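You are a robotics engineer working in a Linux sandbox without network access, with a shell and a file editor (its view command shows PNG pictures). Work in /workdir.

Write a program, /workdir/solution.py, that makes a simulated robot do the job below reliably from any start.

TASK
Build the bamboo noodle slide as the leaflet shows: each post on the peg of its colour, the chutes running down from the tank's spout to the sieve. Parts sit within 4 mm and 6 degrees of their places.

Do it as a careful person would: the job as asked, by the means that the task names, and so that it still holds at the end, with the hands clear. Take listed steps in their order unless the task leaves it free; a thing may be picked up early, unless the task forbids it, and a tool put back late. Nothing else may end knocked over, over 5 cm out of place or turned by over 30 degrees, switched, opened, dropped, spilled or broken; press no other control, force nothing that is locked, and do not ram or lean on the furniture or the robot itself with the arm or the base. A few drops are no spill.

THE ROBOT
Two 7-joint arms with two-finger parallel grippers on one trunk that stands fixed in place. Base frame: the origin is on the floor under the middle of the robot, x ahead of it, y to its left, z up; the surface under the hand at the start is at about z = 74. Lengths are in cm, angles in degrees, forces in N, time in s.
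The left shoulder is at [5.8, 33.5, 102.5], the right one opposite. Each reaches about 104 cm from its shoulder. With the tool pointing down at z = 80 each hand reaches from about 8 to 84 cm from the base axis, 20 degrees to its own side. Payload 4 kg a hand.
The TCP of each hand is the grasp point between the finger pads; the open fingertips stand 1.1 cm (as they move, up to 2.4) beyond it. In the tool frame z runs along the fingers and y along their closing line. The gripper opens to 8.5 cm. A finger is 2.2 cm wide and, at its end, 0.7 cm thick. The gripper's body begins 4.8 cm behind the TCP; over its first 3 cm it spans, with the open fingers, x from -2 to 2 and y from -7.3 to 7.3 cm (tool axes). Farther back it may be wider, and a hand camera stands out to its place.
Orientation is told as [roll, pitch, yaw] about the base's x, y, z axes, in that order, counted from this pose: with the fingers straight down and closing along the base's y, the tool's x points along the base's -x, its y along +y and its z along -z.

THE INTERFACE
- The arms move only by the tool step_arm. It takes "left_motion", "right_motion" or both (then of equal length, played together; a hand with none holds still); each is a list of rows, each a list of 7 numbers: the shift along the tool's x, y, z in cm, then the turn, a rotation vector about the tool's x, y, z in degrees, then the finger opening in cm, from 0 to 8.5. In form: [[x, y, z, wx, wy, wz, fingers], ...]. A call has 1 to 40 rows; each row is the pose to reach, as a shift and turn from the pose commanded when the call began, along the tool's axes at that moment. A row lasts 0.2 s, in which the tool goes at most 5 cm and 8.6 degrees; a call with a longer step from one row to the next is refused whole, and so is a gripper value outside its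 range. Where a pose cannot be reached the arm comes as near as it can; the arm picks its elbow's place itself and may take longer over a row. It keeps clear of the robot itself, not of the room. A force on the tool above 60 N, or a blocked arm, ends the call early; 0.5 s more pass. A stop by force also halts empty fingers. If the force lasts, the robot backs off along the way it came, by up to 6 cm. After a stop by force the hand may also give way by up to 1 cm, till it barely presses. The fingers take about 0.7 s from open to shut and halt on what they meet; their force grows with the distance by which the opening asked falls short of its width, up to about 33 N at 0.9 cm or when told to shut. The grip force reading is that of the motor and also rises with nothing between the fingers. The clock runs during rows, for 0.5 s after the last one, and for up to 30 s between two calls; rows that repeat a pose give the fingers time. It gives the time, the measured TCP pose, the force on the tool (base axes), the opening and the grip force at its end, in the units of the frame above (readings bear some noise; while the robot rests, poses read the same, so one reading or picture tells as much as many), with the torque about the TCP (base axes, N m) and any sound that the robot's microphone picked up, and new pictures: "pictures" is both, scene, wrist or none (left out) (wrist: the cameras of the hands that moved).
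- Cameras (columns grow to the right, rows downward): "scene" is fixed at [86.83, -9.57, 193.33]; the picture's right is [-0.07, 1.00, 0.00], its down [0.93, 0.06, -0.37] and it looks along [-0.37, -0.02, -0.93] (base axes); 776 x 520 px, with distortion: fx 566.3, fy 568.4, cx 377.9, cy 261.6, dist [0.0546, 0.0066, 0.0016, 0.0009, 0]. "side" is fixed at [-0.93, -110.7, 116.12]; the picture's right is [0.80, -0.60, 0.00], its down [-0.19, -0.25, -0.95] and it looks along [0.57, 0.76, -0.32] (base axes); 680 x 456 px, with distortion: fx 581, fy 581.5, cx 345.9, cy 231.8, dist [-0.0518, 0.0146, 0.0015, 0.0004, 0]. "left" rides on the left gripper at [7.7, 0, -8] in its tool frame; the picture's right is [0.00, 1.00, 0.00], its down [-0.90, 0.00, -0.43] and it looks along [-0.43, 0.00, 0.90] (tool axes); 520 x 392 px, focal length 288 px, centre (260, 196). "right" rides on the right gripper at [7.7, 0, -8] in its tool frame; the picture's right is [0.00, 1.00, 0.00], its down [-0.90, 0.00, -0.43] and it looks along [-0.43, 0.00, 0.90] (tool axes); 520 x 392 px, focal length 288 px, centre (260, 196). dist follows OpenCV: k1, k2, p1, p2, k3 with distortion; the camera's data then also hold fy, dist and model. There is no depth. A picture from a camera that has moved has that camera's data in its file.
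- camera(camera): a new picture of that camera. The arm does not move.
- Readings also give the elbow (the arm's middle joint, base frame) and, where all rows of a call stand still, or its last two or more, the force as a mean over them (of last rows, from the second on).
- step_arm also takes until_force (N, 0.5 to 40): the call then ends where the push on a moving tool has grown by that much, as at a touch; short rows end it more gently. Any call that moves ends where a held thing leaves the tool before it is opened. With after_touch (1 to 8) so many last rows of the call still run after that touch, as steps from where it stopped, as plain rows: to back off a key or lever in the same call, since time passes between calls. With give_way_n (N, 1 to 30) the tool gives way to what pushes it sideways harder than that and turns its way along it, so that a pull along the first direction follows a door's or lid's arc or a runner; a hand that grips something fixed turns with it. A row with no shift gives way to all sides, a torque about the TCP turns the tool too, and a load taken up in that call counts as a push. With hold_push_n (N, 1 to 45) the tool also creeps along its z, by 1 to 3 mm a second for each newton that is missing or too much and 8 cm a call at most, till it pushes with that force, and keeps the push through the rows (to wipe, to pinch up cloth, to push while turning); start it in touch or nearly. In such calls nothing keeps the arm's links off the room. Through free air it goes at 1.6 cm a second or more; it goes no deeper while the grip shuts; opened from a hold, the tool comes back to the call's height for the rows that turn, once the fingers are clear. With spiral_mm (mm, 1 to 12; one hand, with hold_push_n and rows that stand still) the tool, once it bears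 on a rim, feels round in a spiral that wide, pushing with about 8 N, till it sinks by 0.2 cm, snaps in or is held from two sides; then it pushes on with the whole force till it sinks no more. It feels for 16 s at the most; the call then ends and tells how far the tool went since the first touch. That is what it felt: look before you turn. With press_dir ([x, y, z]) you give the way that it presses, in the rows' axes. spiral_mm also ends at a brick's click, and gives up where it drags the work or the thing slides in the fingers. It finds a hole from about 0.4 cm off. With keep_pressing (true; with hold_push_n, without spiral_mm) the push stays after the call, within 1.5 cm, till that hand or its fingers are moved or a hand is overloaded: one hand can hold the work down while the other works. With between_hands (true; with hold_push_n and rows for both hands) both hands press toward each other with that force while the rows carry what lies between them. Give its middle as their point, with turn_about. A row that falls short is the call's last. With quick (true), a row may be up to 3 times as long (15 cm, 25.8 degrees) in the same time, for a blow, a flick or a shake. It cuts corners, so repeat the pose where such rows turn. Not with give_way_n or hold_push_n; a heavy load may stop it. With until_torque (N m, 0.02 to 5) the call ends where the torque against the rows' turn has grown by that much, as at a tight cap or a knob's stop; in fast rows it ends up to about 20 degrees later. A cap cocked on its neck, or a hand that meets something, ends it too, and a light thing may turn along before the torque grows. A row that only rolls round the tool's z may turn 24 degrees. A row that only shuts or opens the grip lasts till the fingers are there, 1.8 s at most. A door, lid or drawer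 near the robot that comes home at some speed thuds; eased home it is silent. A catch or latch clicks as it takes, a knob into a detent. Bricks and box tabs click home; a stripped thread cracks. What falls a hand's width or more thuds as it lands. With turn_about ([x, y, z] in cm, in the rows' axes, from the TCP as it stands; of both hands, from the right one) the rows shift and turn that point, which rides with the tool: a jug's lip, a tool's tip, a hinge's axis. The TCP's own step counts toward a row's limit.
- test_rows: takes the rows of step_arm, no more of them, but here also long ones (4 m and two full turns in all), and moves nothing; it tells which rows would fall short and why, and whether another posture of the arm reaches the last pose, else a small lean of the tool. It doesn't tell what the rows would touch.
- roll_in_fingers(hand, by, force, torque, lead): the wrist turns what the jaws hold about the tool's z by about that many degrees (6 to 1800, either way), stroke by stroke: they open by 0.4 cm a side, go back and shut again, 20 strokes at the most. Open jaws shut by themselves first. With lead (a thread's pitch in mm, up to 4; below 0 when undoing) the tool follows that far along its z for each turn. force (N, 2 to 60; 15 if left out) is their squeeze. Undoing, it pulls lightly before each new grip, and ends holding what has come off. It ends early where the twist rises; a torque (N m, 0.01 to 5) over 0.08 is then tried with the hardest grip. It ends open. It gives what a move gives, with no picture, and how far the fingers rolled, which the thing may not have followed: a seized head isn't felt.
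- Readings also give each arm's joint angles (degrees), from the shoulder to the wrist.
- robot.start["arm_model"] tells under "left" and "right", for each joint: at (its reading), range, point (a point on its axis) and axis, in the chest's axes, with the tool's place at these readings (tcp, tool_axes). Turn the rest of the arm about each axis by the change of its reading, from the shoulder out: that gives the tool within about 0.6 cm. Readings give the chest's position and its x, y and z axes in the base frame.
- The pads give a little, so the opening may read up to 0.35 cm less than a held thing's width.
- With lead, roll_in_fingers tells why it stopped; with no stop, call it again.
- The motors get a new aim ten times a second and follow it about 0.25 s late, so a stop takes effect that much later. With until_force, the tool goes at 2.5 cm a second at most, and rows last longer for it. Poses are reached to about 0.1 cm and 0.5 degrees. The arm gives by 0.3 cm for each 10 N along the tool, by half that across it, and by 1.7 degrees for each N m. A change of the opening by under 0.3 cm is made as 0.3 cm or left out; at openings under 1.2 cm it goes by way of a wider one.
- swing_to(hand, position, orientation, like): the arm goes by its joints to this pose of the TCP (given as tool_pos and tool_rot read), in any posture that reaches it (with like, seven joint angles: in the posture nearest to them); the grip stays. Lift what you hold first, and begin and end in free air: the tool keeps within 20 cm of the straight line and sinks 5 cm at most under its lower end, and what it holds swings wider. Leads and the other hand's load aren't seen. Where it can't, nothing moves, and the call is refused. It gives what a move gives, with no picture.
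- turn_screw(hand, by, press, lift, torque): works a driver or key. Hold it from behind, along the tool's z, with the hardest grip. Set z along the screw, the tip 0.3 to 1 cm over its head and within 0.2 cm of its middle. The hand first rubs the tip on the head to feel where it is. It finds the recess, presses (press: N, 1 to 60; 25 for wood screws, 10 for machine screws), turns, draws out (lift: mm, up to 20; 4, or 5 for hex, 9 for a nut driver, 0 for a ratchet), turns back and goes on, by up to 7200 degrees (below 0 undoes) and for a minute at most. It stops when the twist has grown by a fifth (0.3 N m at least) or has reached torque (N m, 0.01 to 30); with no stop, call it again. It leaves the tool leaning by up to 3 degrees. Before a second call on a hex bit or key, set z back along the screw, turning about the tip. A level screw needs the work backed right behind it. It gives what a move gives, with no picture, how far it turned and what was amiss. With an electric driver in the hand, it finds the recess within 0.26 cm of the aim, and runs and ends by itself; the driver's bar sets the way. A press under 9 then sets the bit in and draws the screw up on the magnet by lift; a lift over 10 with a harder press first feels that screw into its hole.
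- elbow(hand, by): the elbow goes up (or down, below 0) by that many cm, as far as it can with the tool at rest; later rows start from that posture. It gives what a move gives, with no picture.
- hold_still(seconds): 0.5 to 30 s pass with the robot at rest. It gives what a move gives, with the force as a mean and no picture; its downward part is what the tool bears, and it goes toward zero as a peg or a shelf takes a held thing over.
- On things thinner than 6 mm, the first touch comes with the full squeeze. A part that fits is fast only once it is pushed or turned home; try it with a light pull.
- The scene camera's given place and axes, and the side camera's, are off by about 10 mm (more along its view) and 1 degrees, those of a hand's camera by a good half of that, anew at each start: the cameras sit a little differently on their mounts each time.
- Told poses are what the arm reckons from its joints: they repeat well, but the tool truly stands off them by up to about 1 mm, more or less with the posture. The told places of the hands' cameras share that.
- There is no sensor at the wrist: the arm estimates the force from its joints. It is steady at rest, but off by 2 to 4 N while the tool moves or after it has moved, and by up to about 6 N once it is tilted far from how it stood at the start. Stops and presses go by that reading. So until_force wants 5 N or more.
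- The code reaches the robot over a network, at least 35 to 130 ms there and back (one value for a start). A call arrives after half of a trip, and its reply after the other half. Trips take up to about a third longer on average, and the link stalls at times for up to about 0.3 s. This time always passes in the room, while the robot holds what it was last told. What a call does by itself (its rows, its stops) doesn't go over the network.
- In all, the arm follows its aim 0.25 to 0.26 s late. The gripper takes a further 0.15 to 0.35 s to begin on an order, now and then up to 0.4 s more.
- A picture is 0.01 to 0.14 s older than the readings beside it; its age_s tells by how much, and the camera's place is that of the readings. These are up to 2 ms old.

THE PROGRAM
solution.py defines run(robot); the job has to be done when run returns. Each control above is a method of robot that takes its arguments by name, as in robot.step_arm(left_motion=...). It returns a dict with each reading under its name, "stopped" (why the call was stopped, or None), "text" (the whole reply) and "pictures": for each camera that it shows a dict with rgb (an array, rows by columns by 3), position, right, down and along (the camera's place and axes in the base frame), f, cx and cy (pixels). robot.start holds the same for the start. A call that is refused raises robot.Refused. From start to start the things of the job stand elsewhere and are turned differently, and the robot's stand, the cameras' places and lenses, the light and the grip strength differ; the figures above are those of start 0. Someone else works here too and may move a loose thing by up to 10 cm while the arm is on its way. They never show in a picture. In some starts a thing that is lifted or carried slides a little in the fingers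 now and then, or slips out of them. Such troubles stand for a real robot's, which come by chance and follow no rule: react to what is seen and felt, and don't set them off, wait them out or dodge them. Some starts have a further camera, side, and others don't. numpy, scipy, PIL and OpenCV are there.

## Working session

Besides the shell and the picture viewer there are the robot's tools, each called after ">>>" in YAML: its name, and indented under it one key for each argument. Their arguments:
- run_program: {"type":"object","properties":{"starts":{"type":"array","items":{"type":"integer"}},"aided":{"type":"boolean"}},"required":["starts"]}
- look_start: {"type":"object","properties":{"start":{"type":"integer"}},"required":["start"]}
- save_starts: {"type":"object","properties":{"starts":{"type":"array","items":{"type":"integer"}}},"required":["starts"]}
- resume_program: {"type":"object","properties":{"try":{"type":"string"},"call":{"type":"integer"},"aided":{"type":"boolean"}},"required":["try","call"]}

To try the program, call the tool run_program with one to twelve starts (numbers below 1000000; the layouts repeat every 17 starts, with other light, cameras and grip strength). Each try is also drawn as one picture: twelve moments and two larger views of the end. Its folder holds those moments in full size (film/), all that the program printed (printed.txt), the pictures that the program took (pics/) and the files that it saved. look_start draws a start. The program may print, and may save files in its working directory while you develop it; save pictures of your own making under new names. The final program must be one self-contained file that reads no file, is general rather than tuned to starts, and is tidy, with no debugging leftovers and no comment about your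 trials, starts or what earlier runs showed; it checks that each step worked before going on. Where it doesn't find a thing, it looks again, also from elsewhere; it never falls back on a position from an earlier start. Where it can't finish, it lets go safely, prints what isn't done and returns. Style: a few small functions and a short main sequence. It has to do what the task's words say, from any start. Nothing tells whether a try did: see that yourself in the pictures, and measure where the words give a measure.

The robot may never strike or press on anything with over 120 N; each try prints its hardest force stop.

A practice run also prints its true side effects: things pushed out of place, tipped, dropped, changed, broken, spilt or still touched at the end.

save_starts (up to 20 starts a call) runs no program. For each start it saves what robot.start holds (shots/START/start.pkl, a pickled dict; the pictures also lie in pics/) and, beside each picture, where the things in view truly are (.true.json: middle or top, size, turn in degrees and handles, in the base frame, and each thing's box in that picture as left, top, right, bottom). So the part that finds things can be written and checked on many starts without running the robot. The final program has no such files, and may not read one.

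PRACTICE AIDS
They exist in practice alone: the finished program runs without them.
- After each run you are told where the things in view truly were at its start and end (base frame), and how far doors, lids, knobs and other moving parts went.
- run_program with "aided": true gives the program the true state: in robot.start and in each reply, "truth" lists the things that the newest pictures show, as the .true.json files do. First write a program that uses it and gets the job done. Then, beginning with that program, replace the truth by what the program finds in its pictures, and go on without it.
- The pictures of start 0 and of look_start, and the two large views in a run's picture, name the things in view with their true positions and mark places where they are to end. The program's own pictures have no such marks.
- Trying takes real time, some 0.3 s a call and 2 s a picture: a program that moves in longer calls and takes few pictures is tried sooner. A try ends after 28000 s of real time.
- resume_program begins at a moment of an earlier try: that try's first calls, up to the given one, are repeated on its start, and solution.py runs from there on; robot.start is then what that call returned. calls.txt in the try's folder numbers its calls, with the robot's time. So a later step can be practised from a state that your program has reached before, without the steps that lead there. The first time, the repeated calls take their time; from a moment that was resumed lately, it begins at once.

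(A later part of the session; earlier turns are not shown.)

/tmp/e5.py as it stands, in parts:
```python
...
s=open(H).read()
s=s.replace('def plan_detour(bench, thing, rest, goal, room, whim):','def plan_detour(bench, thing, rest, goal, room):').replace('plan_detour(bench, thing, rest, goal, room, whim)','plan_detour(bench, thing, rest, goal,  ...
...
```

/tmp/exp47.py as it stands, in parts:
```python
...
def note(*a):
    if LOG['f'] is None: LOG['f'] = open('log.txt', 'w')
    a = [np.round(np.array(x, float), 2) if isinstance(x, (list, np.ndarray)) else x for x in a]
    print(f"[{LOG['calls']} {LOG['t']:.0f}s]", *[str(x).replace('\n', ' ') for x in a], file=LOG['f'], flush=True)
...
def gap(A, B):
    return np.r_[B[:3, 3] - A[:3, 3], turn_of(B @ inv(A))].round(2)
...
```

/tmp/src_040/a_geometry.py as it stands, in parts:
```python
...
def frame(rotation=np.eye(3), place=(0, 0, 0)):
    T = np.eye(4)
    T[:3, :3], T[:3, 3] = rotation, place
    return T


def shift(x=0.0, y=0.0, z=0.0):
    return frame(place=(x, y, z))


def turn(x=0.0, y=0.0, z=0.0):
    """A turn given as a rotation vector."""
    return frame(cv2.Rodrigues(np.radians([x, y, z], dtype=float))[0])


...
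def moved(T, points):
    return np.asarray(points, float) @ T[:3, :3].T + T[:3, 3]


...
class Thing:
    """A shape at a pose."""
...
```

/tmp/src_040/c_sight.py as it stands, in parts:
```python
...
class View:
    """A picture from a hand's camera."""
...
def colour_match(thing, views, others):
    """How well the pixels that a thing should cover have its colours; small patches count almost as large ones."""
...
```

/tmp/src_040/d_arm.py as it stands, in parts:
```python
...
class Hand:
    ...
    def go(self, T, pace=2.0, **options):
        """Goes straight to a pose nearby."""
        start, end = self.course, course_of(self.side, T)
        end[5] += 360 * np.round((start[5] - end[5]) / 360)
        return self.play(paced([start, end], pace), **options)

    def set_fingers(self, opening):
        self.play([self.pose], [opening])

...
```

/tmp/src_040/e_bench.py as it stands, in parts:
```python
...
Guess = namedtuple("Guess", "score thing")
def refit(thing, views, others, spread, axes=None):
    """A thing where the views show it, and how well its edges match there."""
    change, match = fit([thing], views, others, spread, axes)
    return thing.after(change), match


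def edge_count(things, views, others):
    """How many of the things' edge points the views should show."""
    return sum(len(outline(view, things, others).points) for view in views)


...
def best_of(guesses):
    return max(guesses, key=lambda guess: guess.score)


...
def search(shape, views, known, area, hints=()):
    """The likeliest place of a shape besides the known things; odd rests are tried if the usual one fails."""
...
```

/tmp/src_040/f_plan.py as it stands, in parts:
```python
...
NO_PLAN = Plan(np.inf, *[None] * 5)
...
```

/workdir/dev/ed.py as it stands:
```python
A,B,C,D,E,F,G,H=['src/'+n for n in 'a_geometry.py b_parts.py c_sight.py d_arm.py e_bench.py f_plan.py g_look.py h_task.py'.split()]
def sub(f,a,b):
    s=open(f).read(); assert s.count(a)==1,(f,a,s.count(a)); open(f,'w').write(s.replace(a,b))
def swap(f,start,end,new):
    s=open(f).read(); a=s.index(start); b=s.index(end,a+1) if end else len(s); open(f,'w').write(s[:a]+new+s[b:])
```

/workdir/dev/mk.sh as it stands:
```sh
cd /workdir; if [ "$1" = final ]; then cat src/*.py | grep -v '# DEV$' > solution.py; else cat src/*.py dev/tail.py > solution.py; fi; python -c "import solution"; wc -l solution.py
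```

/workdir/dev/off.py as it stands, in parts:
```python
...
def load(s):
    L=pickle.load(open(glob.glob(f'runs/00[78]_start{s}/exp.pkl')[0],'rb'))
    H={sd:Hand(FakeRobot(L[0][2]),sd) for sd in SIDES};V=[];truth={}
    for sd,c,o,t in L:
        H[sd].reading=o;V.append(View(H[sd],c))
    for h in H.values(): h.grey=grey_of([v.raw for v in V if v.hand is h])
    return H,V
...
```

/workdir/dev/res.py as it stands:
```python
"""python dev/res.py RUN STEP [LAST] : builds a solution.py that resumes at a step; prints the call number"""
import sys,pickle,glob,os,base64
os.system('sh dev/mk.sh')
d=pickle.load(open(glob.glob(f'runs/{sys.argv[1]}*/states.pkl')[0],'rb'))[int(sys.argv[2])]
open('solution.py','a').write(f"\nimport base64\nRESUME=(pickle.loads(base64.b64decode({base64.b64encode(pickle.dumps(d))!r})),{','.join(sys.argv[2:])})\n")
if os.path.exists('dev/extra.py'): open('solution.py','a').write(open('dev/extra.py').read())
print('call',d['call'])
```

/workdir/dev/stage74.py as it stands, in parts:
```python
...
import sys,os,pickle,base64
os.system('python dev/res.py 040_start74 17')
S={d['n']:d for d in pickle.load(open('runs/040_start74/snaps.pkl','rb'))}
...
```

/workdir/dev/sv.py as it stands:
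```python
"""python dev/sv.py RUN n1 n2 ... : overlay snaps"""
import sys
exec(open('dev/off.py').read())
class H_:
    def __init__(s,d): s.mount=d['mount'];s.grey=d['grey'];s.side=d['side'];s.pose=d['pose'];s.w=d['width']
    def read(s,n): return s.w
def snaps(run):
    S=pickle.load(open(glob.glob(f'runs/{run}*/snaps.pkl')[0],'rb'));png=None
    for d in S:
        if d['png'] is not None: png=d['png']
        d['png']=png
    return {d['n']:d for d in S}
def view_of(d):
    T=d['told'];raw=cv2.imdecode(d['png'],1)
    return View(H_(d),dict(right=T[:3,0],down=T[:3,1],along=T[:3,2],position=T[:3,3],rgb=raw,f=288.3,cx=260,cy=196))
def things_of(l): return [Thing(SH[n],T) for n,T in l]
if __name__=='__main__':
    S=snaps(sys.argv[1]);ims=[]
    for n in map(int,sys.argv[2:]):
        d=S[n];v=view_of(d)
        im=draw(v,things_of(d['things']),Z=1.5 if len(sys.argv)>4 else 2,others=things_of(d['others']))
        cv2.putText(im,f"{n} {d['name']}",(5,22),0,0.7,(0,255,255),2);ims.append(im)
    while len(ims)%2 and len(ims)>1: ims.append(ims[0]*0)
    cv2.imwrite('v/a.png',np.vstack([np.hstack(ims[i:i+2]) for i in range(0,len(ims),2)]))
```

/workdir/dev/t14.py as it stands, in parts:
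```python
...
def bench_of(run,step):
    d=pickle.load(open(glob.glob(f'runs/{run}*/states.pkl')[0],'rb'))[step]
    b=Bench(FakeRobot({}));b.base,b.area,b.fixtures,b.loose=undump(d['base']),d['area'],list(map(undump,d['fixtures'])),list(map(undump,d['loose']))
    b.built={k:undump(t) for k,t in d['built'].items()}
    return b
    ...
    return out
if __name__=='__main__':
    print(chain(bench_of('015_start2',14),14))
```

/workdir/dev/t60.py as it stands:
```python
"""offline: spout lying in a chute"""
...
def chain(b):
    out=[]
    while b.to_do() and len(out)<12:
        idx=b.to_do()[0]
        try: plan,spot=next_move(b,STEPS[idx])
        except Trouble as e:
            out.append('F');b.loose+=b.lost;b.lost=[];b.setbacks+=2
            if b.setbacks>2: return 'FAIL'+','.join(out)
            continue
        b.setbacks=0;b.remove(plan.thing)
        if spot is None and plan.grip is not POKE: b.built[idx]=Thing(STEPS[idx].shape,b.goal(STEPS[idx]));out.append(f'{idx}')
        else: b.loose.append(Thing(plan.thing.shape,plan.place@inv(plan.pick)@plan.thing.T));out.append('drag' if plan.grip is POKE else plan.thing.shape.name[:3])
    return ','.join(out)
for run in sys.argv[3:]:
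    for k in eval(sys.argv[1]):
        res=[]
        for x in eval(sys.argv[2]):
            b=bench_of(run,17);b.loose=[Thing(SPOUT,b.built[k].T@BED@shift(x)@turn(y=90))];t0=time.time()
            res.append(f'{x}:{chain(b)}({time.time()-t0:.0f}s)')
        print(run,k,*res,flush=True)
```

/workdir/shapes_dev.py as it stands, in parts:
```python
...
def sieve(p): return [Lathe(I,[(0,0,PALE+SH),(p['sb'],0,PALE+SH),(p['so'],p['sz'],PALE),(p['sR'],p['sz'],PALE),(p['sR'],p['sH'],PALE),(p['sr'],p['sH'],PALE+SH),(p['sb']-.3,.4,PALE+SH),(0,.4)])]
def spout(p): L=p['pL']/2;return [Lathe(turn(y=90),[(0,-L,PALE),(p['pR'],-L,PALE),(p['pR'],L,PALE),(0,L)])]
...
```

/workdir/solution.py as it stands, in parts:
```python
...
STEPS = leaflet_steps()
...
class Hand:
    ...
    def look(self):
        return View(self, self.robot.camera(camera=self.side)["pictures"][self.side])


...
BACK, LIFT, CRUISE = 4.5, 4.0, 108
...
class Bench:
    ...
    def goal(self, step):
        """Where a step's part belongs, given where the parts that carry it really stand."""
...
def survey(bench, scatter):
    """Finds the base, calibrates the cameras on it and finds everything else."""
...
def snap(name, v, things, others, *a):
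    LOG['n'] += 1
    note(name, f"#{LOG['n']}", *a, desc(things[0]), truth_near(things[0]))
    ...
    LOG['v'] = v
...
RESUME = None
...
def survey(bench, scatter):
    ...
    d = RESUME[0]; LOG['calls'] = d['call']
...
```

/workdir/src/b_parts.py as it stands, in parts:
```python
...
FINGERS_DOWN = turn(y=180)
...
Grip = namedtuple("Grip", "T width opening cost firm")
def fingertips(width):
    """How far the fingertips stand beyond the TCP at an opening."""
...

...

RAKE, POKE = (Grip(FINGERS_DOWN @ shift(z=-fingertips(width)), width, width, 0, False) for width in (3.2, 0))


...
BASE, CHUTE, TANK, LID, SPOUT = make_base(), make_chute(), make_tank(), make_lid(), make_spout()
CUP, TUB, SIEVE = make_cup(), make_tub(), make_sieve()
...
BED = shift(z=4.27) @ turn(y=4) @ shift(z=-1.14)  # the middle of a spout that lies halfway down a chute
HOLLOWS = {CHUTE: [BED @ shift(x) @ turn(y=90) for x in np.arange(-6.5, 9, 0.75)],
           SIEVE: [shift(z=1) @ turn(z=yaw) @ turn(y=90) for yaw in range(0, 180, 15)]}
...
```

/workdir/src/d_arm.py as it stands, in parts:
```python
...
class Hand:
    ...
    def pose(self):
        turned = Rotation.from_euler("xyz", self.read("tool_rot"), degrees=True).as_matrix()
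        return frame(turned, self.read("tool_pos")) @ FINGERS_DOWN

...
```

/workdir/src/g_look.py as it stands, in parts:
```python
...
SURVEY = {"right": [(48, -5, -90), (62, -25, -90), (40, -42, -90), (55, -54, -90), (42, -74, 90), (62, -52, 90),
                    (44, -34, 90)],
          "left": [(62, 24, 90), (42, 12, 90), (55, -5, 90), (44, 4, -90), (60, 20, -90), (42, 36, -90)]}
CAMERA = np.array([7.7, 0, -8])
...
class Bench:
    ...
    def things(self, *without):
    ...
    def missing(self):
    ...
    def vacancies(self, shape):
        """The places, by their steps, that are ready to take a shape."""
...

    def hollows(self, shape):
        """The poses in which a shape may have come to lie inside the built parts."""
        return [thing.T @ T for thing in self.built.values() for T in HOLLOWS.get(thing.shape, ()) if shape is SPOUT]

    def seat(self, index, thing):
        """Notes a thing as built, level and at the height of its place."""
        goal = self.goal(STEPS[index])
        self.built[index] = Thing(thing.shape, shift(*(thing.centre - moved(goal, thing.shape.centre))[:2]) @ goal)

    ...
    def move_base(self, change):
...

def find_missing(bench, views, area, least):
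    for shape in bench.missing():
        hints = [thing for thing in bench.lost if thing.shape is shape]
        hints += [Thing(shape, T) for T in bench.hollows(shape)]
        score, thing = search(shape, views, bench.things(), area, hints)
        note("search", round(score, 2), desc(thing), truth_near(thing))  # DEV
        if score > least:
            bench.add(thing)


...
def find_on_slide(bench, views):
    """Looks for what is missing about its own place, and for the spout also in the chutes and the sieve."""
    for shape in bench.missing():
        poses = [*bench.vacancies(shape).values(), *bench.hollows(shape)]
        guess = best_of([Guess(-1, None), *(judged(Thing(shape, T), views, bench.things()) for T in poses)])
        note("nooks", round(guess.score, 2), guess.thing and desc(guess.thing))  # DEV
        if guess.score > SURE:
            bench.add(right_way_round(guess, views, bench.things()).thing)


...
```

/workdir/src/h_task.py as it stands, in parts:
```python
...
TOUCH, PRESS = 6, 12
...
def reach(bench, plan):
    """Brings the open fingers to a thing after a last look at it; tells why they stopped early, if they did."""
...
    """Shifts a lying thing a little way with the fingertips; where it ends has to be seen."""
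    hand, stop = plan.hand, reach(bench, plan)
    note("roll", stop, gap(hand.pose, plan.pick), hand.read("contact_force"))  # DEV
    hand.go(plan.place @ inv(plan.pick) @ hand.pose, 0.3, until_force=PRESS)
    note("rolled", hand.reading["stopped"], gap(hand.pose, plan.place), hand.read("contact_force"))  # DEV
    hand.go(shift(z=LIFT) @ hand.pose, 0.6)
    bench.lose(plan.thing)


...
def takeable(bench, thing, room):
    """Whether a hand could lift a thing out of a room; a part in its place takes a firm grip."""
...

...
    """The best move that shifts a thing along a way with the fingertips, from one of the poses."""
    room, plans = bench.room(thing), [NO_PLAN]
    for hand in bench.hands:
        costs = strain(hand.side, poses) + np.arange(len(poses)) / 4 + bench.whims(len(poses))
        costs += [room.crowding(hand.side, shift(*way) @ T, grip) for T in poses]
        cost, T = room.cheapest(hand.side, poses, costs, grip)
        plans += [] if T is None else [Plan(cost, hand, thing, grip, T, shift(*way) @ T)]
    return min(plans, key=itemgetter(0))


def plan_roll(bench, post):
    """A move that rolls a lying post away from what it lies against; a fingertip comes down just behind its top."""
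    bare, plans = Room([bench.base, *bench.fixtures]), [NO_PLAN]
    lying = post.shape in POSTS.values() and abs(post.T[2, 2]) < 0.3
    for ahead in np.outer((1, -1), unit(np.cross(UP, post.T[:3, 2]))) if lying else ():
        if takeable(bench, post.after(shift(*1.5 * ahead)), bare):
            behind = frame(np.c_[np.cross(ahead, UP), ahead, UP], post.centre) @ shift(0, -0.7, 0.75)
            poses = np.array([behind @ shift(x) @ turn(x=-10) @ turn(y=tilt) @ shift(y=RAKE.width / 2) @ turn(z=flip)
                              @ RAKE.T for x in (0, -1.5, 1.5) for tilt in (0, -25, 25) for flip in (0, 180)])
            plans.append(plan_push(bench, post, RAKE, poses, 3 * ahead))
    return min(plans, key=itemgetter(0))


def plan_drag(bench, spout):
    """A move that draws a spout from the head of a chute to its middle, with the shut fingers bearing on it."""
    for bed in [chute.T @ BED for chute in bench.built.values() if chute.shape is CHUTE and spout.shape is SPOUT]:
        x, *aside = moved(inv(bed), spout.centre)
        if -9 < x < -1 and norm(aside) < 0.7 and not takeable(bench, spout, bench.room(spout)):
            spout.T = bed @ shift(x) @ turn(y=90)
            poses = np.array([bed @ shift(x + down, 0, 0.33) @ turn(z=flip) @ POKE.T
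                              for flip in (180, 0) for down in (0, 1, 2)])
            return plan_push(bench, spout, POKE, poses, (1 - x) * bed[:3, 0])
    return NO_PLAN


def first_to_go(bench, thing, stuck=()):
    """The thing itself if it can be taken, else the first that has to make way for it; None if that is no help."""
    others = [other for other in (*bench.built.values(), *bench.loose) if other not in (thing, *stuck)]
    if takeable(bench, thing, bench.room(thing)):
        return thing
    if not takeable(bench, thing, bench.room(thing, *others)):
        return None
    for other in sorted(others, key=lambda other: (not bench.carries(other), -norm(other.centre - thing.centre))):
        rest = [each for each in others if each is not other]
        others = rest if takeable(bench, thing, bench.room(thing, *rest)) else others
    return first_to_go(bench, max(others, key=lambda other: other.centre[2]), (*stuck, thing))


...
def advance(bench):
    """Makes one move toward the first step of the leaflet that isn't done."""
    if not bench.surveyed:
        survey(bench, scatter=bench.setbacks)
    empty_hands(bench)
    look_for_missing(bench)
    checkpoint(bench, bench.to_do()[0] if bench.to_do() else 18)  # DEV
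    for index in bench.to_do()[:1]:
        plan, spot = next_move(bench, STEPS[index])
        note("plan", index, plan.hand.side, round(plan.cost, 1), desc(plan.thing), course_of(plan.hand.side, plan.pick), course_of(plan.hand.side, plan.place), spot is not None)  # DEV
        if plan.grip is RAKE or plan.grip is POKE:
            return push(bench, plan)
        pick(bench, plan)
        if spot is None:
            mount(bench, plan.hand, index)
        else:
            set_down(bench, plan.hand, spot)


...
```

View /workdir/v/a.png

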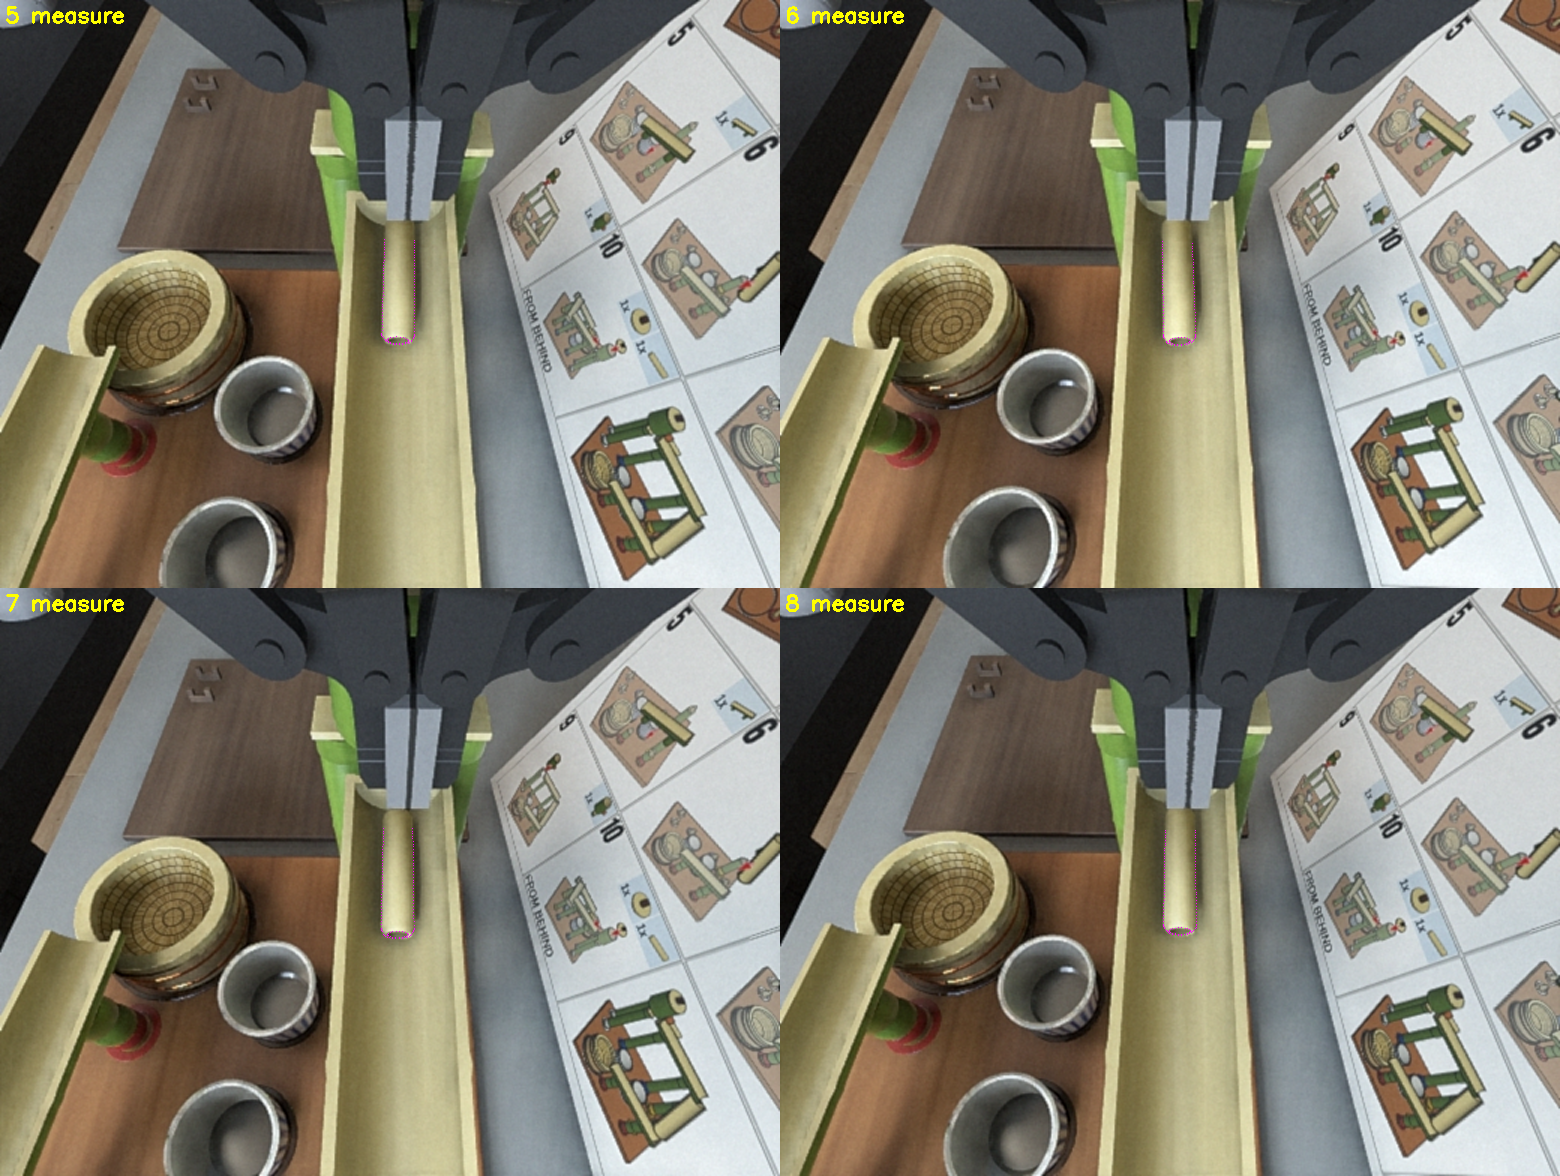

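```bash
cd /workdir && ls runs/044_start74/pics | head -8; ls runs/044_start74/pics | wc -l; cat runs/044_start74/pics/$(ls runs/044_start74/pics | grep json | sed -n 5p); echo; grep -c camera runs/044_start74/replies.txt; sed -n '/^class View/,/def project/p' src/c_sight.py; grep -n "def bench_of" -A12 dev/t14.py
```

```text
341_left.json
341_left.png
343_left.json
343_left.png
346_left.json
346_left.png
348_left.json
348_left.png
184
{"position": [51.51, 3.53, 120.02], "right": [0.9842, 0.1767, -0.0031], "down": [0.1411, -0.7754, 0.6155], "along": [0.1064, -0.6063, -0.7881], "f": 288.3, "cx": 260.0, "cy": 196.0, "age_s": 0.03}
92
class View:
    """A picture from a hand's camera."""

    def __init__(self, hand, picture):
        axes = Rotation.from_matrix(np.c_[picture["right"], picture["down"], picture["along"]])
        self.hand, self.told, self.raw = hand, frame(axes.as_matrix(), picture["position"]), picture["rgb"]
        self.focal, self.middle = picture["f"], np.array([picture["cx"], picture["cy"]]) - 0.5
        self.size = np.array(self.raw.shape[1::-1])
        self.gripper = Thing(gripper_of(round(min(hand.read("gripper_width"), 8.5), 1)), hand.pose)

    @property
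    def T(self):
        return self.told @ self.hand.mount

    @cached_property
    def rgb(self):
        return cv2.GaussianBlur((self.raw / self.hand.grey).astype("f4"), (0, 0), 0.7)

    @cached_property
    def odds(self):
        return paint_odds(self.rgb)

    def project(self, points):
5:def bench_of(run,step):
6-    d=pickle.load(open(glob.glob(f'runs/{run}*/states.pkl')[0],'rb'))[step]
7-    b=Bench(FakeRobot({}));b.base,b.area,b.fixtures,b.loose=undump(d['base']),d['area'],list(map(undump,d['fixtures'])),list(map(undump,d['loose']))
8-    b.built={k:undump(t) for k,t in d['built'].items()}
9-    return b
10-def chain(b,idx,verbose=True):
11-    out=[]
12-    for n in range(5):
13-        t0=time.time()
14-        try: plan,spot=next_move(b,STEPS[idx])
15-        except Trouble as e: out.append(f'FAIL {time.time()-t0:.0f}s');break
16-        if verbose: print(f'{time.time()-t0:.0f}s',plan.hand.side,round(plan.cost,1),desc(plan.thing),course_of(plan.hand.side,plan.pick),course_of(plan.hand.side,plan.place),plan.grip.width)
17-        out.append(f'{plan.thing.shape.name[:3]}{plan.hand.side[0]}{plan.cost:.0f}/{angle(plan.pick[:3,2],-UP):.0f}>{angle(plan.place[:3,2],-UP):.0f}({time.time()-t0:.0f}s)')
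```

```bash
cd /workdir && cat > dev/t61.py <<'EOF'
"""offline: scores of the spout's hollows in a run's pictures"""
exec(open('dev/t14.py').read().split('if __name__')[0])
import json,re
class H_:
    def __init__(s,side,mount,grey): s.side,s.mount,s.grey=side,mount,grey
    def read(s,n): return s.w
def views_of(run,state):
    st=pickle.load(open(f'runs/{state}/states.pkl','rb'))[17]
    H={sd:H_(sd,*h[:2]) for sd,h in zip(SURVEY,st['hands'])}
    files=sorted(glob.glob(f'runs/{run}/pics/*.json'),key=lambda f:int(os.path.basename(f).split('_')[0]))
    files=[f for f in files if 'left' in f or 'right' in f]
    calls=[];last=None
    for l in open(f'runs/{run}/replies.txt'):
        if ' camera ' in l[:14]: calls.append((int(l.split()[0]),l.split("'")[3],last))
        elif 'tool_pos' in l: last=l
    V={}
    for (n,sd,l),f in zip(calls[::-1],files[::-1]):
        assert sd in f
        c=json.load(open(f));c['rgb']=cv2.imread(f[:-4]+'png')[:,:,::-1].copy()
        T=frame(Rotation.from_matrix(np.c_[c['right'],c['down'],c['along']]).as_matrix(),c['position'])
        H[sd].pose=T@inv(frame(np.c_[(0,1,0),(-0.9,0,-0.432),(-0.432,0,0.9)],CAMERA))
        m=l and re.search(sd+r'_gripper_width: ([\d.]+)',l);H[sd].w=float(m[1]) if m else 8.5
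        V[n]=View(H[sd],c)
    return V
def scores(b,views,spread):
    out=[]
    for T in b.hollows(SPOUT):
        t,m=refit(Thing(SPOUT,T),views,b.things(),spread,T)
        out.append((m,edge_count([t],views,b.things()),colour_match(t,views,b.things()),t.centre))
    return sorted(out,key=lambda o:-o[0])
if __name__=='__main__':
    run=sys.argv[1];V=views_of(run,'040_start74');b=bench_of('040_start74',17);b.loose=[]
    b.move_base(shift(0.05,-0.15))
    for lo,hi in eval(sys.argv[2]):
        vs=[v for n,v in V.items() if lo<=n<=hi];t0=time.time();s=scores(b,vs,(0.15,0.15,0.4,1.5,1.5,0.1))
        far=next(o for o in s if norm(o[3]-s[0][3])>4.5)
        print(lo,hi,len(vs),'best %.2f n=%d c=%.2f'%s[0][:3],s[0][3],'| next %.2f n=%d c=%.2f'%far[:3],far[3],f'{time.time()-t0:.0f}s',flush=True)
EOF
export OMP_NUM_THREADS=1 OPENBLAS_NUM_THREADS=1
python dev/t61.py 044_start74 "[(303,308),(309,316),(317,343),(349,355),(388,395),(396,401),(436,442),(447,453),(459,465)]" > /tmp/a.txt 2>&1 &
python dev/t61.py 043_start74 "[(302,307),(308,315),(320,326),(356,365)]"; python dev/t61.py 041_start74 "[(306,315)]";  python dev/t61.py 040_start74 "[(305,310),(311,318),(406,411),(440,445),(446,451)]"; wait; cat /tmp/a.txt
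```

```text
302 307 2 best 0.49 n=40 c=0.90 [ 40.64 -33.65  85.97] | next 0.47 n=148 c=0.97 [ 54.8  -18.73  90.75] 2s
308 315 4 best 0.56 n=147 c=0.91 [ 54.75 -18.9   90.64] | next 0.31 n=118 c=0.79 [ 40.96 -33.56  85.84] 4s
320 326 3 best 0.55 n=135 c=0.96 [ 54.77 -20.56  90.54] | next 0.31 n=153 c=0.98 [ 54.9  -30.97  89.62] 4s
356 365 4 best 0.34 n=114 c=0.97 [ 37.67 -20.13  81.7 ] | next 0.26 n=140 c=0.96 [ 54.88 -17.84  90.73] 5s
306 315 4 best 0.37 n=123 c=0.96 [ 37.71 -20.12  81.75] | next 0.27 n=102 c=0.65 [ 37.51 -33.97  83.13] 5s
305 310 3 best 0.49 n=177 c=0.97 [ 54.92 -18.39  90.85] | next 0.35 n=80 c=0.97 [ 37.58 -19.83  82.24] 3s
311 318 3 best 0.55 n=103 c=0.96 [ 54.81 -18.57  90.67] | next 0.26 n=73 c=0.09 [ 39.07 -13.96  78.48] 4s
406 411 3 best 0.57 n=94 c=0.95 [ 54.8  -18.57  90.66] | next 0.37 n=79 c=0.98 [ 54.93 -30.81  89.56] 4s
440 445 3 best 0.56 n=125 c=0.97 [ 54.84 -18.57  90.7 ] | next 0.33 n=113 c=0.98 [ 54.63 -30.91  89.69] 4s
446 451 3 best 0.51 n=123 c=0.91 [ 54.84 -18.55  90.69] | next 0.27 n=109 c=0.91 [ 54.75 -23.49  90.03] 4s
303 308 3 best 0.55 n=118 c=0.97 [ 54.81 -17.37  90.81] | next 0.35 n=190 c=0.95 [ 54.74 -22.55  90.39] 3s
309 316 3 best 0.55 n=121 c=0.91 [ 54.72 -17.57  90.71] | next 0.28 n=130 c=0.77 [ 42.86 -33.46  86.07] 3s
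317 343 13 best 0.53 n=156 c=0.96 [ 54.73 -17.57  90.74] | next 0.32 n=183 c=0.96 [ 54.75 -22.81  90.32] 7s
349 355 3 best 0.57 n=82 c=0.88 [ 54.72 -18.12  90.7 ] | next 0.30 n=89 c=0.76 [ 41.26 -33.8   86.19] 3s
388 395 3 best 0.56 n=90 c=0.95 [ 54.68 -18.1   90.67] | next 0.34 n=42 c=0.59 [ 37.36 -34.16  83.35] 3s
396 401 3 best 0.66 n=136 c=0.96 [ 54.69 -18.11  90.66] | next 0.29 n=153 c=0.81 [ 50.33 -33.67  86.69] 4s
436 442 3 best 0.55 n=114 c=0.89 [ 54.72 -18.22  90.63] | next 0.28 n=193 c=0.70 [ 54.83 -33.18  89.53] 4s
447 453 3 best 0.46 n=119 c=0.96 [ 54.98 -17.49  90.8 ] | next 0.34 n=167 c=0.75 [ 54.79 -33.2   89.62] 4s
459 465 3 best 0.31 n=68 c=0.96 [ 54.76 -16.9   90.63] | next 0.29 n=130 c=0.87 [ 54.79 -30.15  89.85] 4s
```

```bash
cd /workdir && cat > /tmp/e3.py <<'EOF'
exec(open('dev/ed.py').read())
sub(B, '''RAKE, POKE = (Grip(FINGERS_DOWN @ shift(z=-fingertips(width)), width, width, 0, False) for width in (3.2, 0))
''', '''RAKE = Grip(FINGERS_DOWN @ shift(z=-fingertips(3.2)), 3.2, 3.2, 0, False)
PINCH = Grip(FINGERS_DOWN @ shift(z=-fingertips(1.2)), 0.6, 1.5, 0, False)
''')
swap(B, 'HOLLOWS = {', 'PAGE =', '''IN_SIEVE = [shift(z=1) @ turn(z=yaw) @ turn(y=90) for yaw in range(0, 180, 15)]  # how the spout may lie there
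''')
swap(G, '    def hollows(self', '    def seat(', '''    def placed(self, shape):
        return [thing for thing in self.built.values() if thing.shape is shape]

''')
swap(G, 'def find_missing(', '        note("search"', '''def spouts_in_chutes(bench, views):
    """Guesses of the spout on the floor of a chute; a chute's own edges resemble it, so they have to match well."""
    others = bench.things()
    poses = [chute.T @ BED @ shift(x) @ turn(y=90) for chute in bench.placed(CHUTE) for x in np.arange(-6.5, 9, 0.75)]
    fits = [refit(Thing(SPOUT, T), views, others, (0.15, 0.15, 0.4, 1.5, 1.5, 0.1), T) for T in poses]
    return [Guess(match, spout) for spout, match in fits if match > 0.42 and edge_count([spout], views, others) > 60]


def find_missing(bench, views, area, least):
    for shape in bench.missing():
        hints = [thing for thing in bench.lost if thing.shape is shape]
        rivals = spouts_in_chutes(bench, views) if shape is SPOUT else []
        score, thing = best_of([search(shape, views, bench.things(), area, hints), *rivals])
''')
sub(G, '''    """Looks for what is missing about its own place, and for the spout also in the chutes and the sieve."""
    for shape in bench.missing():
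        poses = [*bench.vacancies(shape).values(), *bench.hollows(shape)]
''', '''    """Looks for what is missing about its own place, and for the spout also in the sieve."""
    for shape in bench.missing():
        poses = list(bench.vacancies(shape).values())
        poses += [sieve.T @ T for sieve in bench.placed(SIEVE) for T in IN_SIEVE if shape is SPOUT]
''')
sub(H, '''def plan_push(bench, thing, grip, poses, way):
    """The best move that shifts a thing along a way with the fingertips, from one of the poses."""
    room, plans = bench.room(thing), [NO_PLAN]
''', '''def plan_push(bench, thing, room, grip, poses, way):
    """The best move that shifts a thing along a way with the fingertips, from one of the poses."""
    plans = [NO_PLAN]
''')
sub(H, 'plan_push(bench, post, RAKE, poses, 3 * ahead)', 'plan_push(bench, post, bench.room(post), RAKE, poses, 3 * ahead)')
swap(H, 'def plan_drag(', 'def first_to_go(', '''def plan_drag(bench, spout):
    """A move that draws the spout from the head of a chute to its middle; the fingertips only just reach round it."""
    for chute in bench.placed(CHUTE) if spout.shape is SPOUT else ():
        bed = chute.T @ BED
        x, y, z = moved(inv(bed), spout.centre)
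        if -9 < x < -1 and np.hypot(y, z) < 0.7 and not takeable(bench, spout, bench.room(spout)):
            poses = np.array([bed @ shift(x + down, y, 0.1) @ turn(z=flip) @ PINCH.T
                              for flip in (180, 0) for down in (1, 0, 2)])
            return plan_push(bench, spout, bench.room(spout, chute), PINCH, poses, bed[:3, :3] @ (1 - x, 0, 0.3))
    return NO_PLAN


''')
sub(H, '''    hand.go(plan.place @ inv(plan.pick) @ hand.pose, 0.3, until_force=PRESS)
    note("rolled", hand.reading["stopped"], gap(hand.pose, plan.place), hand.read("contact_force"))  # DEV
''', '''    hand.set_fingers(plan.grip.width)
    note("pinch", hand.read("gripper_width"), hand.read("contact_force"))  # DEV
    hand.go(plan.place @ inv(plan.pick) @ hand.pose, 0.3, until_force=PRESS)
    note("rolled", hand.reading["stopped"], gap(hand.pose, plan.place), hand.read("contact_force"), hand.read("gripper_width"))  # DEV
    hand.set_fingers(plan.grip.opening)
''')
sub(H, 'plan.grip is POKE', 'plan.grip is PINCH')
EOF
python /tmp/e3.py && sed -n '/^def push/,/^def let_go/p' src/h_task.py && sed -i 's/POKE/PINCH/g' dev/t60.py && export OMP_NUM_THREADS=1 OPENBLAS_NUM_THREADS=1 && timeout 300 python dev/t60.py "[14]" "[-6.4,-5.2]" 040_start74 040_start70 040_start73 && python dev/stage74.py drop
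```

```text
def push(bench, plan):
    """Shifts a lying thing a little way with the fingertips; where it ends has to be seen."""
    hand, stop = plan.hand, reach(bench, plan)
    note("roll", stop, gap(hand.pose, plan.pick), hand.read("contact_force"))  # DEV
    hand.set_fingers(plan.grip.width)
    note("pinch", hand.read("gripper_width"), hand.read("contact_force"))  # DEV
    hand.go(plan.place @ inv(plan.pick) @ hand.pose, 0.3, until_force=PRESS)
    note("rolled", hand.reading["stopped"], gap(hand.pose, plan.place), hand.read("contact_force"), hand.read("gripper_width"))  # DEV
    hand.set_fingers(plan.grip.opening)
    hand.go(shift(z=LIFT) @ hand.pose, 0.6)
    bench.lose(plan.thing)


def let_go(hand):
040_start74 14 -6.4:drag,spo,17(4s) -5.2:drag,spo,17(8s)
040_start70 14 -6.4:drag,spo,17(4s) -5.2:drag,spo,17(8s)
040_start73 14 -6.4:drag,spo,17(4s) -5.2:drag,spo,17(8s)
2088 solution.py
call 283
```

```bash
cd /workdir && python - <<'EOF'
exec(open('dev/ed.py').read())
sub(H, '''    hand, stop = plan.hand, reach(bench, plan)
    note("roll", stop, gap''', '''    hand = plan.hand
    reach(bench, plan)
    note("roll", hand.reading["stopped"], gap''')
EOF
python dev/stage74.py drop
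```

```text
2089 solution.py
call 283
```

>>> resume_program:
  try: "040_start74"
  call: 297

```text
start 74: the program ran to its end; ended at 1006 s after 101 calls; force stops 0; side effects: none; picture: runs/045_start74/film.png
truly, at the start (base frame, cm): noodle slide base middle [46.6, -23.3, 75.7], turned -90.0 degrees; red-banded bamboo post middle [47.5, -2.7, 77.3], turned 106.0 degrees; red-banded bamboo post middle [33.0, 22.4, 75.2], turned -3.0 degrees; yellow-banded bamboo post middle [51.0, 4.2, 79.2], turned -90.0 degrees; yellow-banded bamboo post middle [74.9, 17.2, 78.4], turned -128.0 degrees; blue-banded bamboo post middle [51.0, 10.4, 81.1], turned -90.0 degrees; blue-banded bamboo post middle [57.8, 10.4, 81.1], turned -90.0 degrees; white-banded bamboo post middle [51.0, 16.6, 82.8], turned -90.0 degrees; white-banded bamboo post middle [57.8, 16.6, 82.8], turned -90.0 degrees; bamboo chute middle [46.9, -55.1, 77.2], turned 92.0 degrees; bamboo chute middle [53.7, -54.8, 77.2], turned 92.0 degrees; bamboo chute middle [60.5, -54.6, 77.2], turned -88.0 degrees; bamboo water tank middle [39.5, 21.9, 78.5], turned -4.0 degrees; cane spout middle [63.5, 23.6, 74.6], turned 13.0 degrees; tank lid middle [55.0, 25.6, 75.3], turned 148.0 degrees; striped dipping cup middle [40.7, 2.6, 77.1], turned 171.0 degrees
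truly, at the end (base frame, cm): noodle slide base middle [46.6, -23.3, 75.7], turned -90.0 degrees; red-banded bamboo post middle [37.4, -32.4, 78.1], turned 120.0 degrees; red-banded bamboo post middle [37.5, -21.4, 78.1], turned -134.0 degrees; yellow-banded bamboo post middle [53.0, -33.8, 80.0], turned -90.0 degrees; yellow-banded bamboo post middle [42.0, -33.8, 80.0], turned 172.0 degrees; blue-banded bamboo post middle [54.8, -18.4, 81.9], turned -102.0 degrees; blue-banded bamboo post middle [54.8, -29.3, 81.9], turned 89.0 degrees; white-banded bamboo post middle [52.2, -11.2, 83.6], turned -90.0 degrees; white-banded bamboo post middle [57.4, -11.2, 83.6], turned -91.0 degrees; bamboo chute middle [37.4, -27.0, 82.0], turned 90.0 degrees; bamboo chute middle [47.5, -33.9, 85.8], turned 180.0 degrees; bamboo chute middle [54.8, -23.9, 89.6], turned -90.0 degrees; bamboo water tank middle [54.8, -11.9, 94.6], turned -90.0 degrees; cane spout middle [54.8, -16.7, 93.9], turned -90.0 degrees; tank lid middle [54.8, -11.2, 99.2], turned 88.0 degrees; striped dipping cup middle [47.2, -19.6, 77.9], turned 168.0 degrees
Trying again: the spout does not sit in its place.
The slide is built.
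```

```bash
cd /workdir; grep -v travel runs/045_start74/log.txt | cut -c1-180 | sed -n 7,24p
```

```text
[308 752s] TROUBLE 0 the spout does not sit in its place
[316 775s] search 0.53 spout [ 54.73 -18.92  90.64] yaw 89.9 tilt 94.5 
[316 775s] STEP 17
[316 775s] plan 17 right 0.6 spout [ 54.73 -18.92  90.64] yaw 89.9 tilt 94.5 [ 54.73 -21.09  93.07   4.    -0.01  89.87] [ 54.71 -26.84  92.97   4.    -0.01  89.87] False
[318 792s] measure #5 0.55 [ 0.03  0.05 -0.02 -0.57 -0.    0.29] spout [ 54.76 -18.87  90.62] yaw 90.1 tilt 93.9 
[319 794s] roll None [-0.08 -0.02 -0.34  0.2   0.2   0.08] [0.2 0.1 6.6]
[320 796s] pinch 0.48 [ 0.8 -0.6  6.2]
[321 801s] rolled None [-0.1  -0.08 -0.03  0.5   0.1  -0.23] [ 1.2  2.8 -0.2] 0.48
[329 818s] search 0.59 spout [ 54.72 -19.33  90.61] yaw 89.9 tilt 94.1 
[329 818s] plan 17 right 0.0 spout [ 54.72 -19.33  90.61] yaw 89.9 tilt 94.1 [ 54.72 -20.51  93.11   4.    -0.01  89.87] [ 54.71 -25.84  93.04   4.    -0.01  89.87] False
[332 836s] measure #6 0.54 [ 0.07  0.01 -0.01 -0.23 -0.    0.22] spout [ 54.8  -19.32  90.6 ] yaw 90.0 tilt 93.9 
[333 838s] roll None [-0.09  0.   -0.34  0.    0.3  -0.01] [0.9 1.1 6.9]
[334 840s] pinch 0.0 [-1.2  0.6  5.8]
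[335 845s] rolled None [-0.02  0.05  0.04 -0.1  -0.   -0.33] [ 0.2  2.  -0.5] 0.61
[343 862s] search 0.5 spout [ 54.78 -20.43  90.58] yaw 90.2 tilt 93.6 
[343 862s] plan 17 right 0.0 spout [ 54.78 -20.43  90.58] yaw 90.2 tilt 93.6 [ 54.77 -21.6   93.03   4.    -0.01  89.87] [ 54.76 -25.84  93.04   4.    -0.01  89.87] False
[346 879s] measure #7 0.53 [ 0.14 -0.01 -0.01  0.21  0.05 -2.92] spout [ 54.91 -20.44  90.58] yaw 88.1 tilt 93.8 
[347 882s] roll None [-0.14 -0.06 -0.33 -0.39  0.31  2.79] [-0.4 -0.7  7.1]
```

```bash
cd /workdir && grep -v travel runs/045_start74/log.txt | cut -c1-150 | sed -n 25,30p; cp solution.py /tmp/sol_pinch.py; cat > dev/stage74b.py <<'EOF'
"""python dev/stage74b.py BACK : release from call 302 with a look at each moment"""
import sys,os,pickle,base64
os.system('python dev/res.py 040_start74 17')
open('solution.py','a').write(f"""
BACKOFF={sys.argv[1]}
RESUME[0]['call']=302
def advance(bench):
    survey(bench, 0)
    hand = bench.hands[1]; hand.opening = 0
    way = bench.way(STEPS[17]); marks = [Thing(SPOUT, bench.goal(STEPS[17])), bench.built[15], bench.built[16]]
    if BACKOFF:
        snap('held', hand.look(), marks, [], hand.read('contact_force'))
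        hand.go(shift(*-BACKOFF * way) @ hand.pose, 0.3)
        snap('back', hand.look(), marks, [], hand.read('contact_force'))
    hand.set_fingers(2.1)
    for k in range(4):
        snap('open', hand.look(), marks, [], hand.read('contact_force'))
        hand.go(hand.pose @ shift(z=-1.5), 1.2)
    raise SystemExit
""")
EOF
python dev/stage74b.py 0; python -c "import solution"
```

```text
[348 884s] pinch 0.71 [0.7 1.7 6.2]
[349 888s] rolled None [-0.07 -0.05  0.07 -0.5   0.11  2.88] [0.2 0.6 0.3] 0.48
[357 904s] search 0.59 spout [ 54.77 -21.11  90.49] yaw 89.9 tilt 94.0 
[357 904s] plan 17 left 14.4 spout [ 54.77 -21.11  90.49] yaw 89.9 tilt 94.0 [ 54.41 -21.27  92.8    3.27 -30.02  -1.8 ] [41.5   4.85 77.55  0.   -0. 
[360 923s] measure #8 0.74 [ 0.13  0.08  0.01  0.32  0.   -0.29] spout [ 54.89 -21.03  90.5 ] yaw 89.7 tilt 94.3 
[362 927s] grasp None 5.21 5.2 36.3 [-0.08 -0.07 -0.05 -0.13  0.03  0.48]
2089 solution.py
call 283
```

>>> resume_program:
  try: "040_start74"
  call: 302

```text
start 74: the program ran to its end; ended at 744 s after 9 calls; force stops 0; side effects: none; picture: runs/046_start74/film.png
truly, at the start (base frame, cm): noodle slide base middle [46.6, -23.3, 75.7], turned -90.0 degrees; red-banded bamboo post middle [47.5, -2.7, 77.3], turned 106.0 degrees; red-banded bamboo post middle [33.0, 22.4, 75.2], turned -3.0 degrees; yellow-banded bamboo post middle [51.0, 4.2, 79.2], turned -90.0 degrees; yellow-banded bamboo post middle [74.9, 17.2, 78.4], turned -128.0 degrees; blue-banded bamboo post middle [51.0, 10.4, 81.1], turned -90.0 degrees; blue-banded bamboo post middle [57.8, 10.4, 81.1], turned -90.0 degrees; white-banded bamboo post middle [51.0, 16.6, 82.8], turned -90.0 degrees; white-banded bamboo post middle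 [57.8, 16.6, 82.8], turned -90.0 degrees; bamboo chute middle [46.9, -55.1, 77.2], turned 92.0 degrees; bamboo chute middle [53.7, -54.8, 77.2], turned 92.0 degrees; bamboo chute middle [60.5, -54.6, 77.2], turned -88.0 degrees; bamboo water tank middle [39.5, 21.9, 78.5], turned -4.0 degrees; cane spout middle [63.5, 23.6, 74.6], turned 13.0 degrees; tank lid middle [55.0, 25.6, 75.3], turned 148.0 degrees; striped dipping cup middle [40.7, 2.6, 77.1], turned 171.0 degrees
truly, at the end (base frame, cm): noodle slide base middle [46.6, -23.3, 75.7], turned -90.0 degrees; red-banded bamboo post middle [37.4, -32.4, 78.1], turned 120.0 degrees; red-banded bamboo post middle [37.5, -21.4, 78.1], turned -134.0 degrees; yellow-banded bamboo post middle [53.0, -33.8, 80.0], turned -90.0 degrees; yellow-banded bamboo post middle [42.0, -33.8, 80.0], turned 172.0 degrees; blue-banded bamboo post middle [54.8, -18.4, 81.9], turned -90.0 degrees; blue-banded bamboo post middle [54.8, -29.3, 81.9], turned 75.0 degrees; white-banded bamboo post middle [52.3, -11.2, 83.6], turned -91.0 degrees; white-banded bamboo post middle [57.4, -11.2, 83.6], turned -85.0 degrees; bamboo chute middle [37.4, -27.0, 82.0], turned 90.0 degrees; bamboo chute middle [47.5, -33.9, 85.8], turned 180.0 degrees; bamboo chute middle [54.8, -23.9, 89.6], turned -90.0 degrees; bamboo water tank middle [54.8, -12.0, 94.6], turned -90.0 degrees; cane spout middle [54.8, -18.5, 90.7], turned -88.0 degrees; tank lid middle [53.6, -10.2, 99.9], turned 123.0 degrees; striped dipping cup middle [47.2, -19.6, 77.9], turned 168.0 degrees
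Traceback (most recent call last):
  File "solution.py", line 2086, in run
    try: real_run(Proxy(robot))
         ~~~~~~~~^^^^^^^^^^^^^^
  File "solution.py", line 2021, in run
    build(bench, robot.Refused)
    ~~~~~^^^^^^^^^^^^^^^^^^^^^^
  File "solution.py", line 1992, in build
    advance(bench)
    ~~~~~~~^^^^^^^
  File "solution.py", line 2108, in advance
    raise SystemExit
SystemExit
```

```bash
cd /workdir; head -4 runs/046_start74/log.txt | cut -c1-150; python dev/sv.py 046_start74 1 2 3 4; python -c "
import cv2; im=cv2.imread('v/a.png'); h,w=im.shape[0]//2,im.shape[1]//2
import numpy as np
cv2.imwrite('v/a.png',np.hstack([im[r*h:r*h+420,c*w+230:c*w+560] for r in (0,1) for c in (0,1)]))"
```

```text
[304 739s] open #1 [ 1.  -1.4 -0.2] spout [ 54.74 -16.6   94.02] yaw 64.5 tilt 90.0 
[306 740s] open #2 [ 1.2 -1.7  0.1] spout [ 54.74 -16.6   94.02] yaw 64.5 tilt 90.0 
[308 742s] open #3 [ 0.1 -0.3  0.7] spout [ 54.74 -16.6   94.02] yaw 64.5 tilt 90.0 
[310 743s] open #4 [ 0.9 -0.1  0.1] spout [ 54.74 -16.6   94.02] yaw 64.5 tilt 90.0 
```

View /workdir/v/a.png

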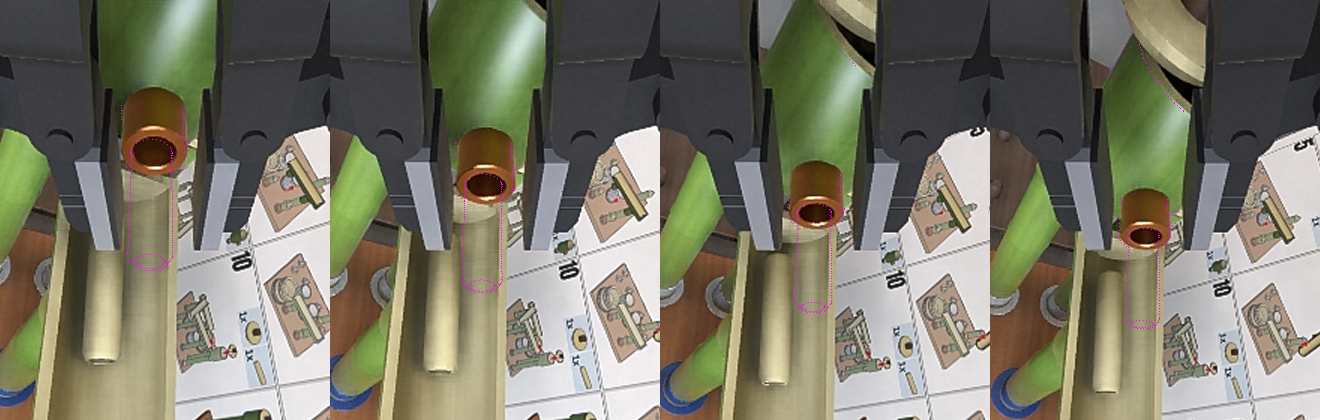

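```bash
cd /workdir && python dev/stage74b.py 0.25; python -c "import solution"
```

```text
2089 solution.py
call 283
```

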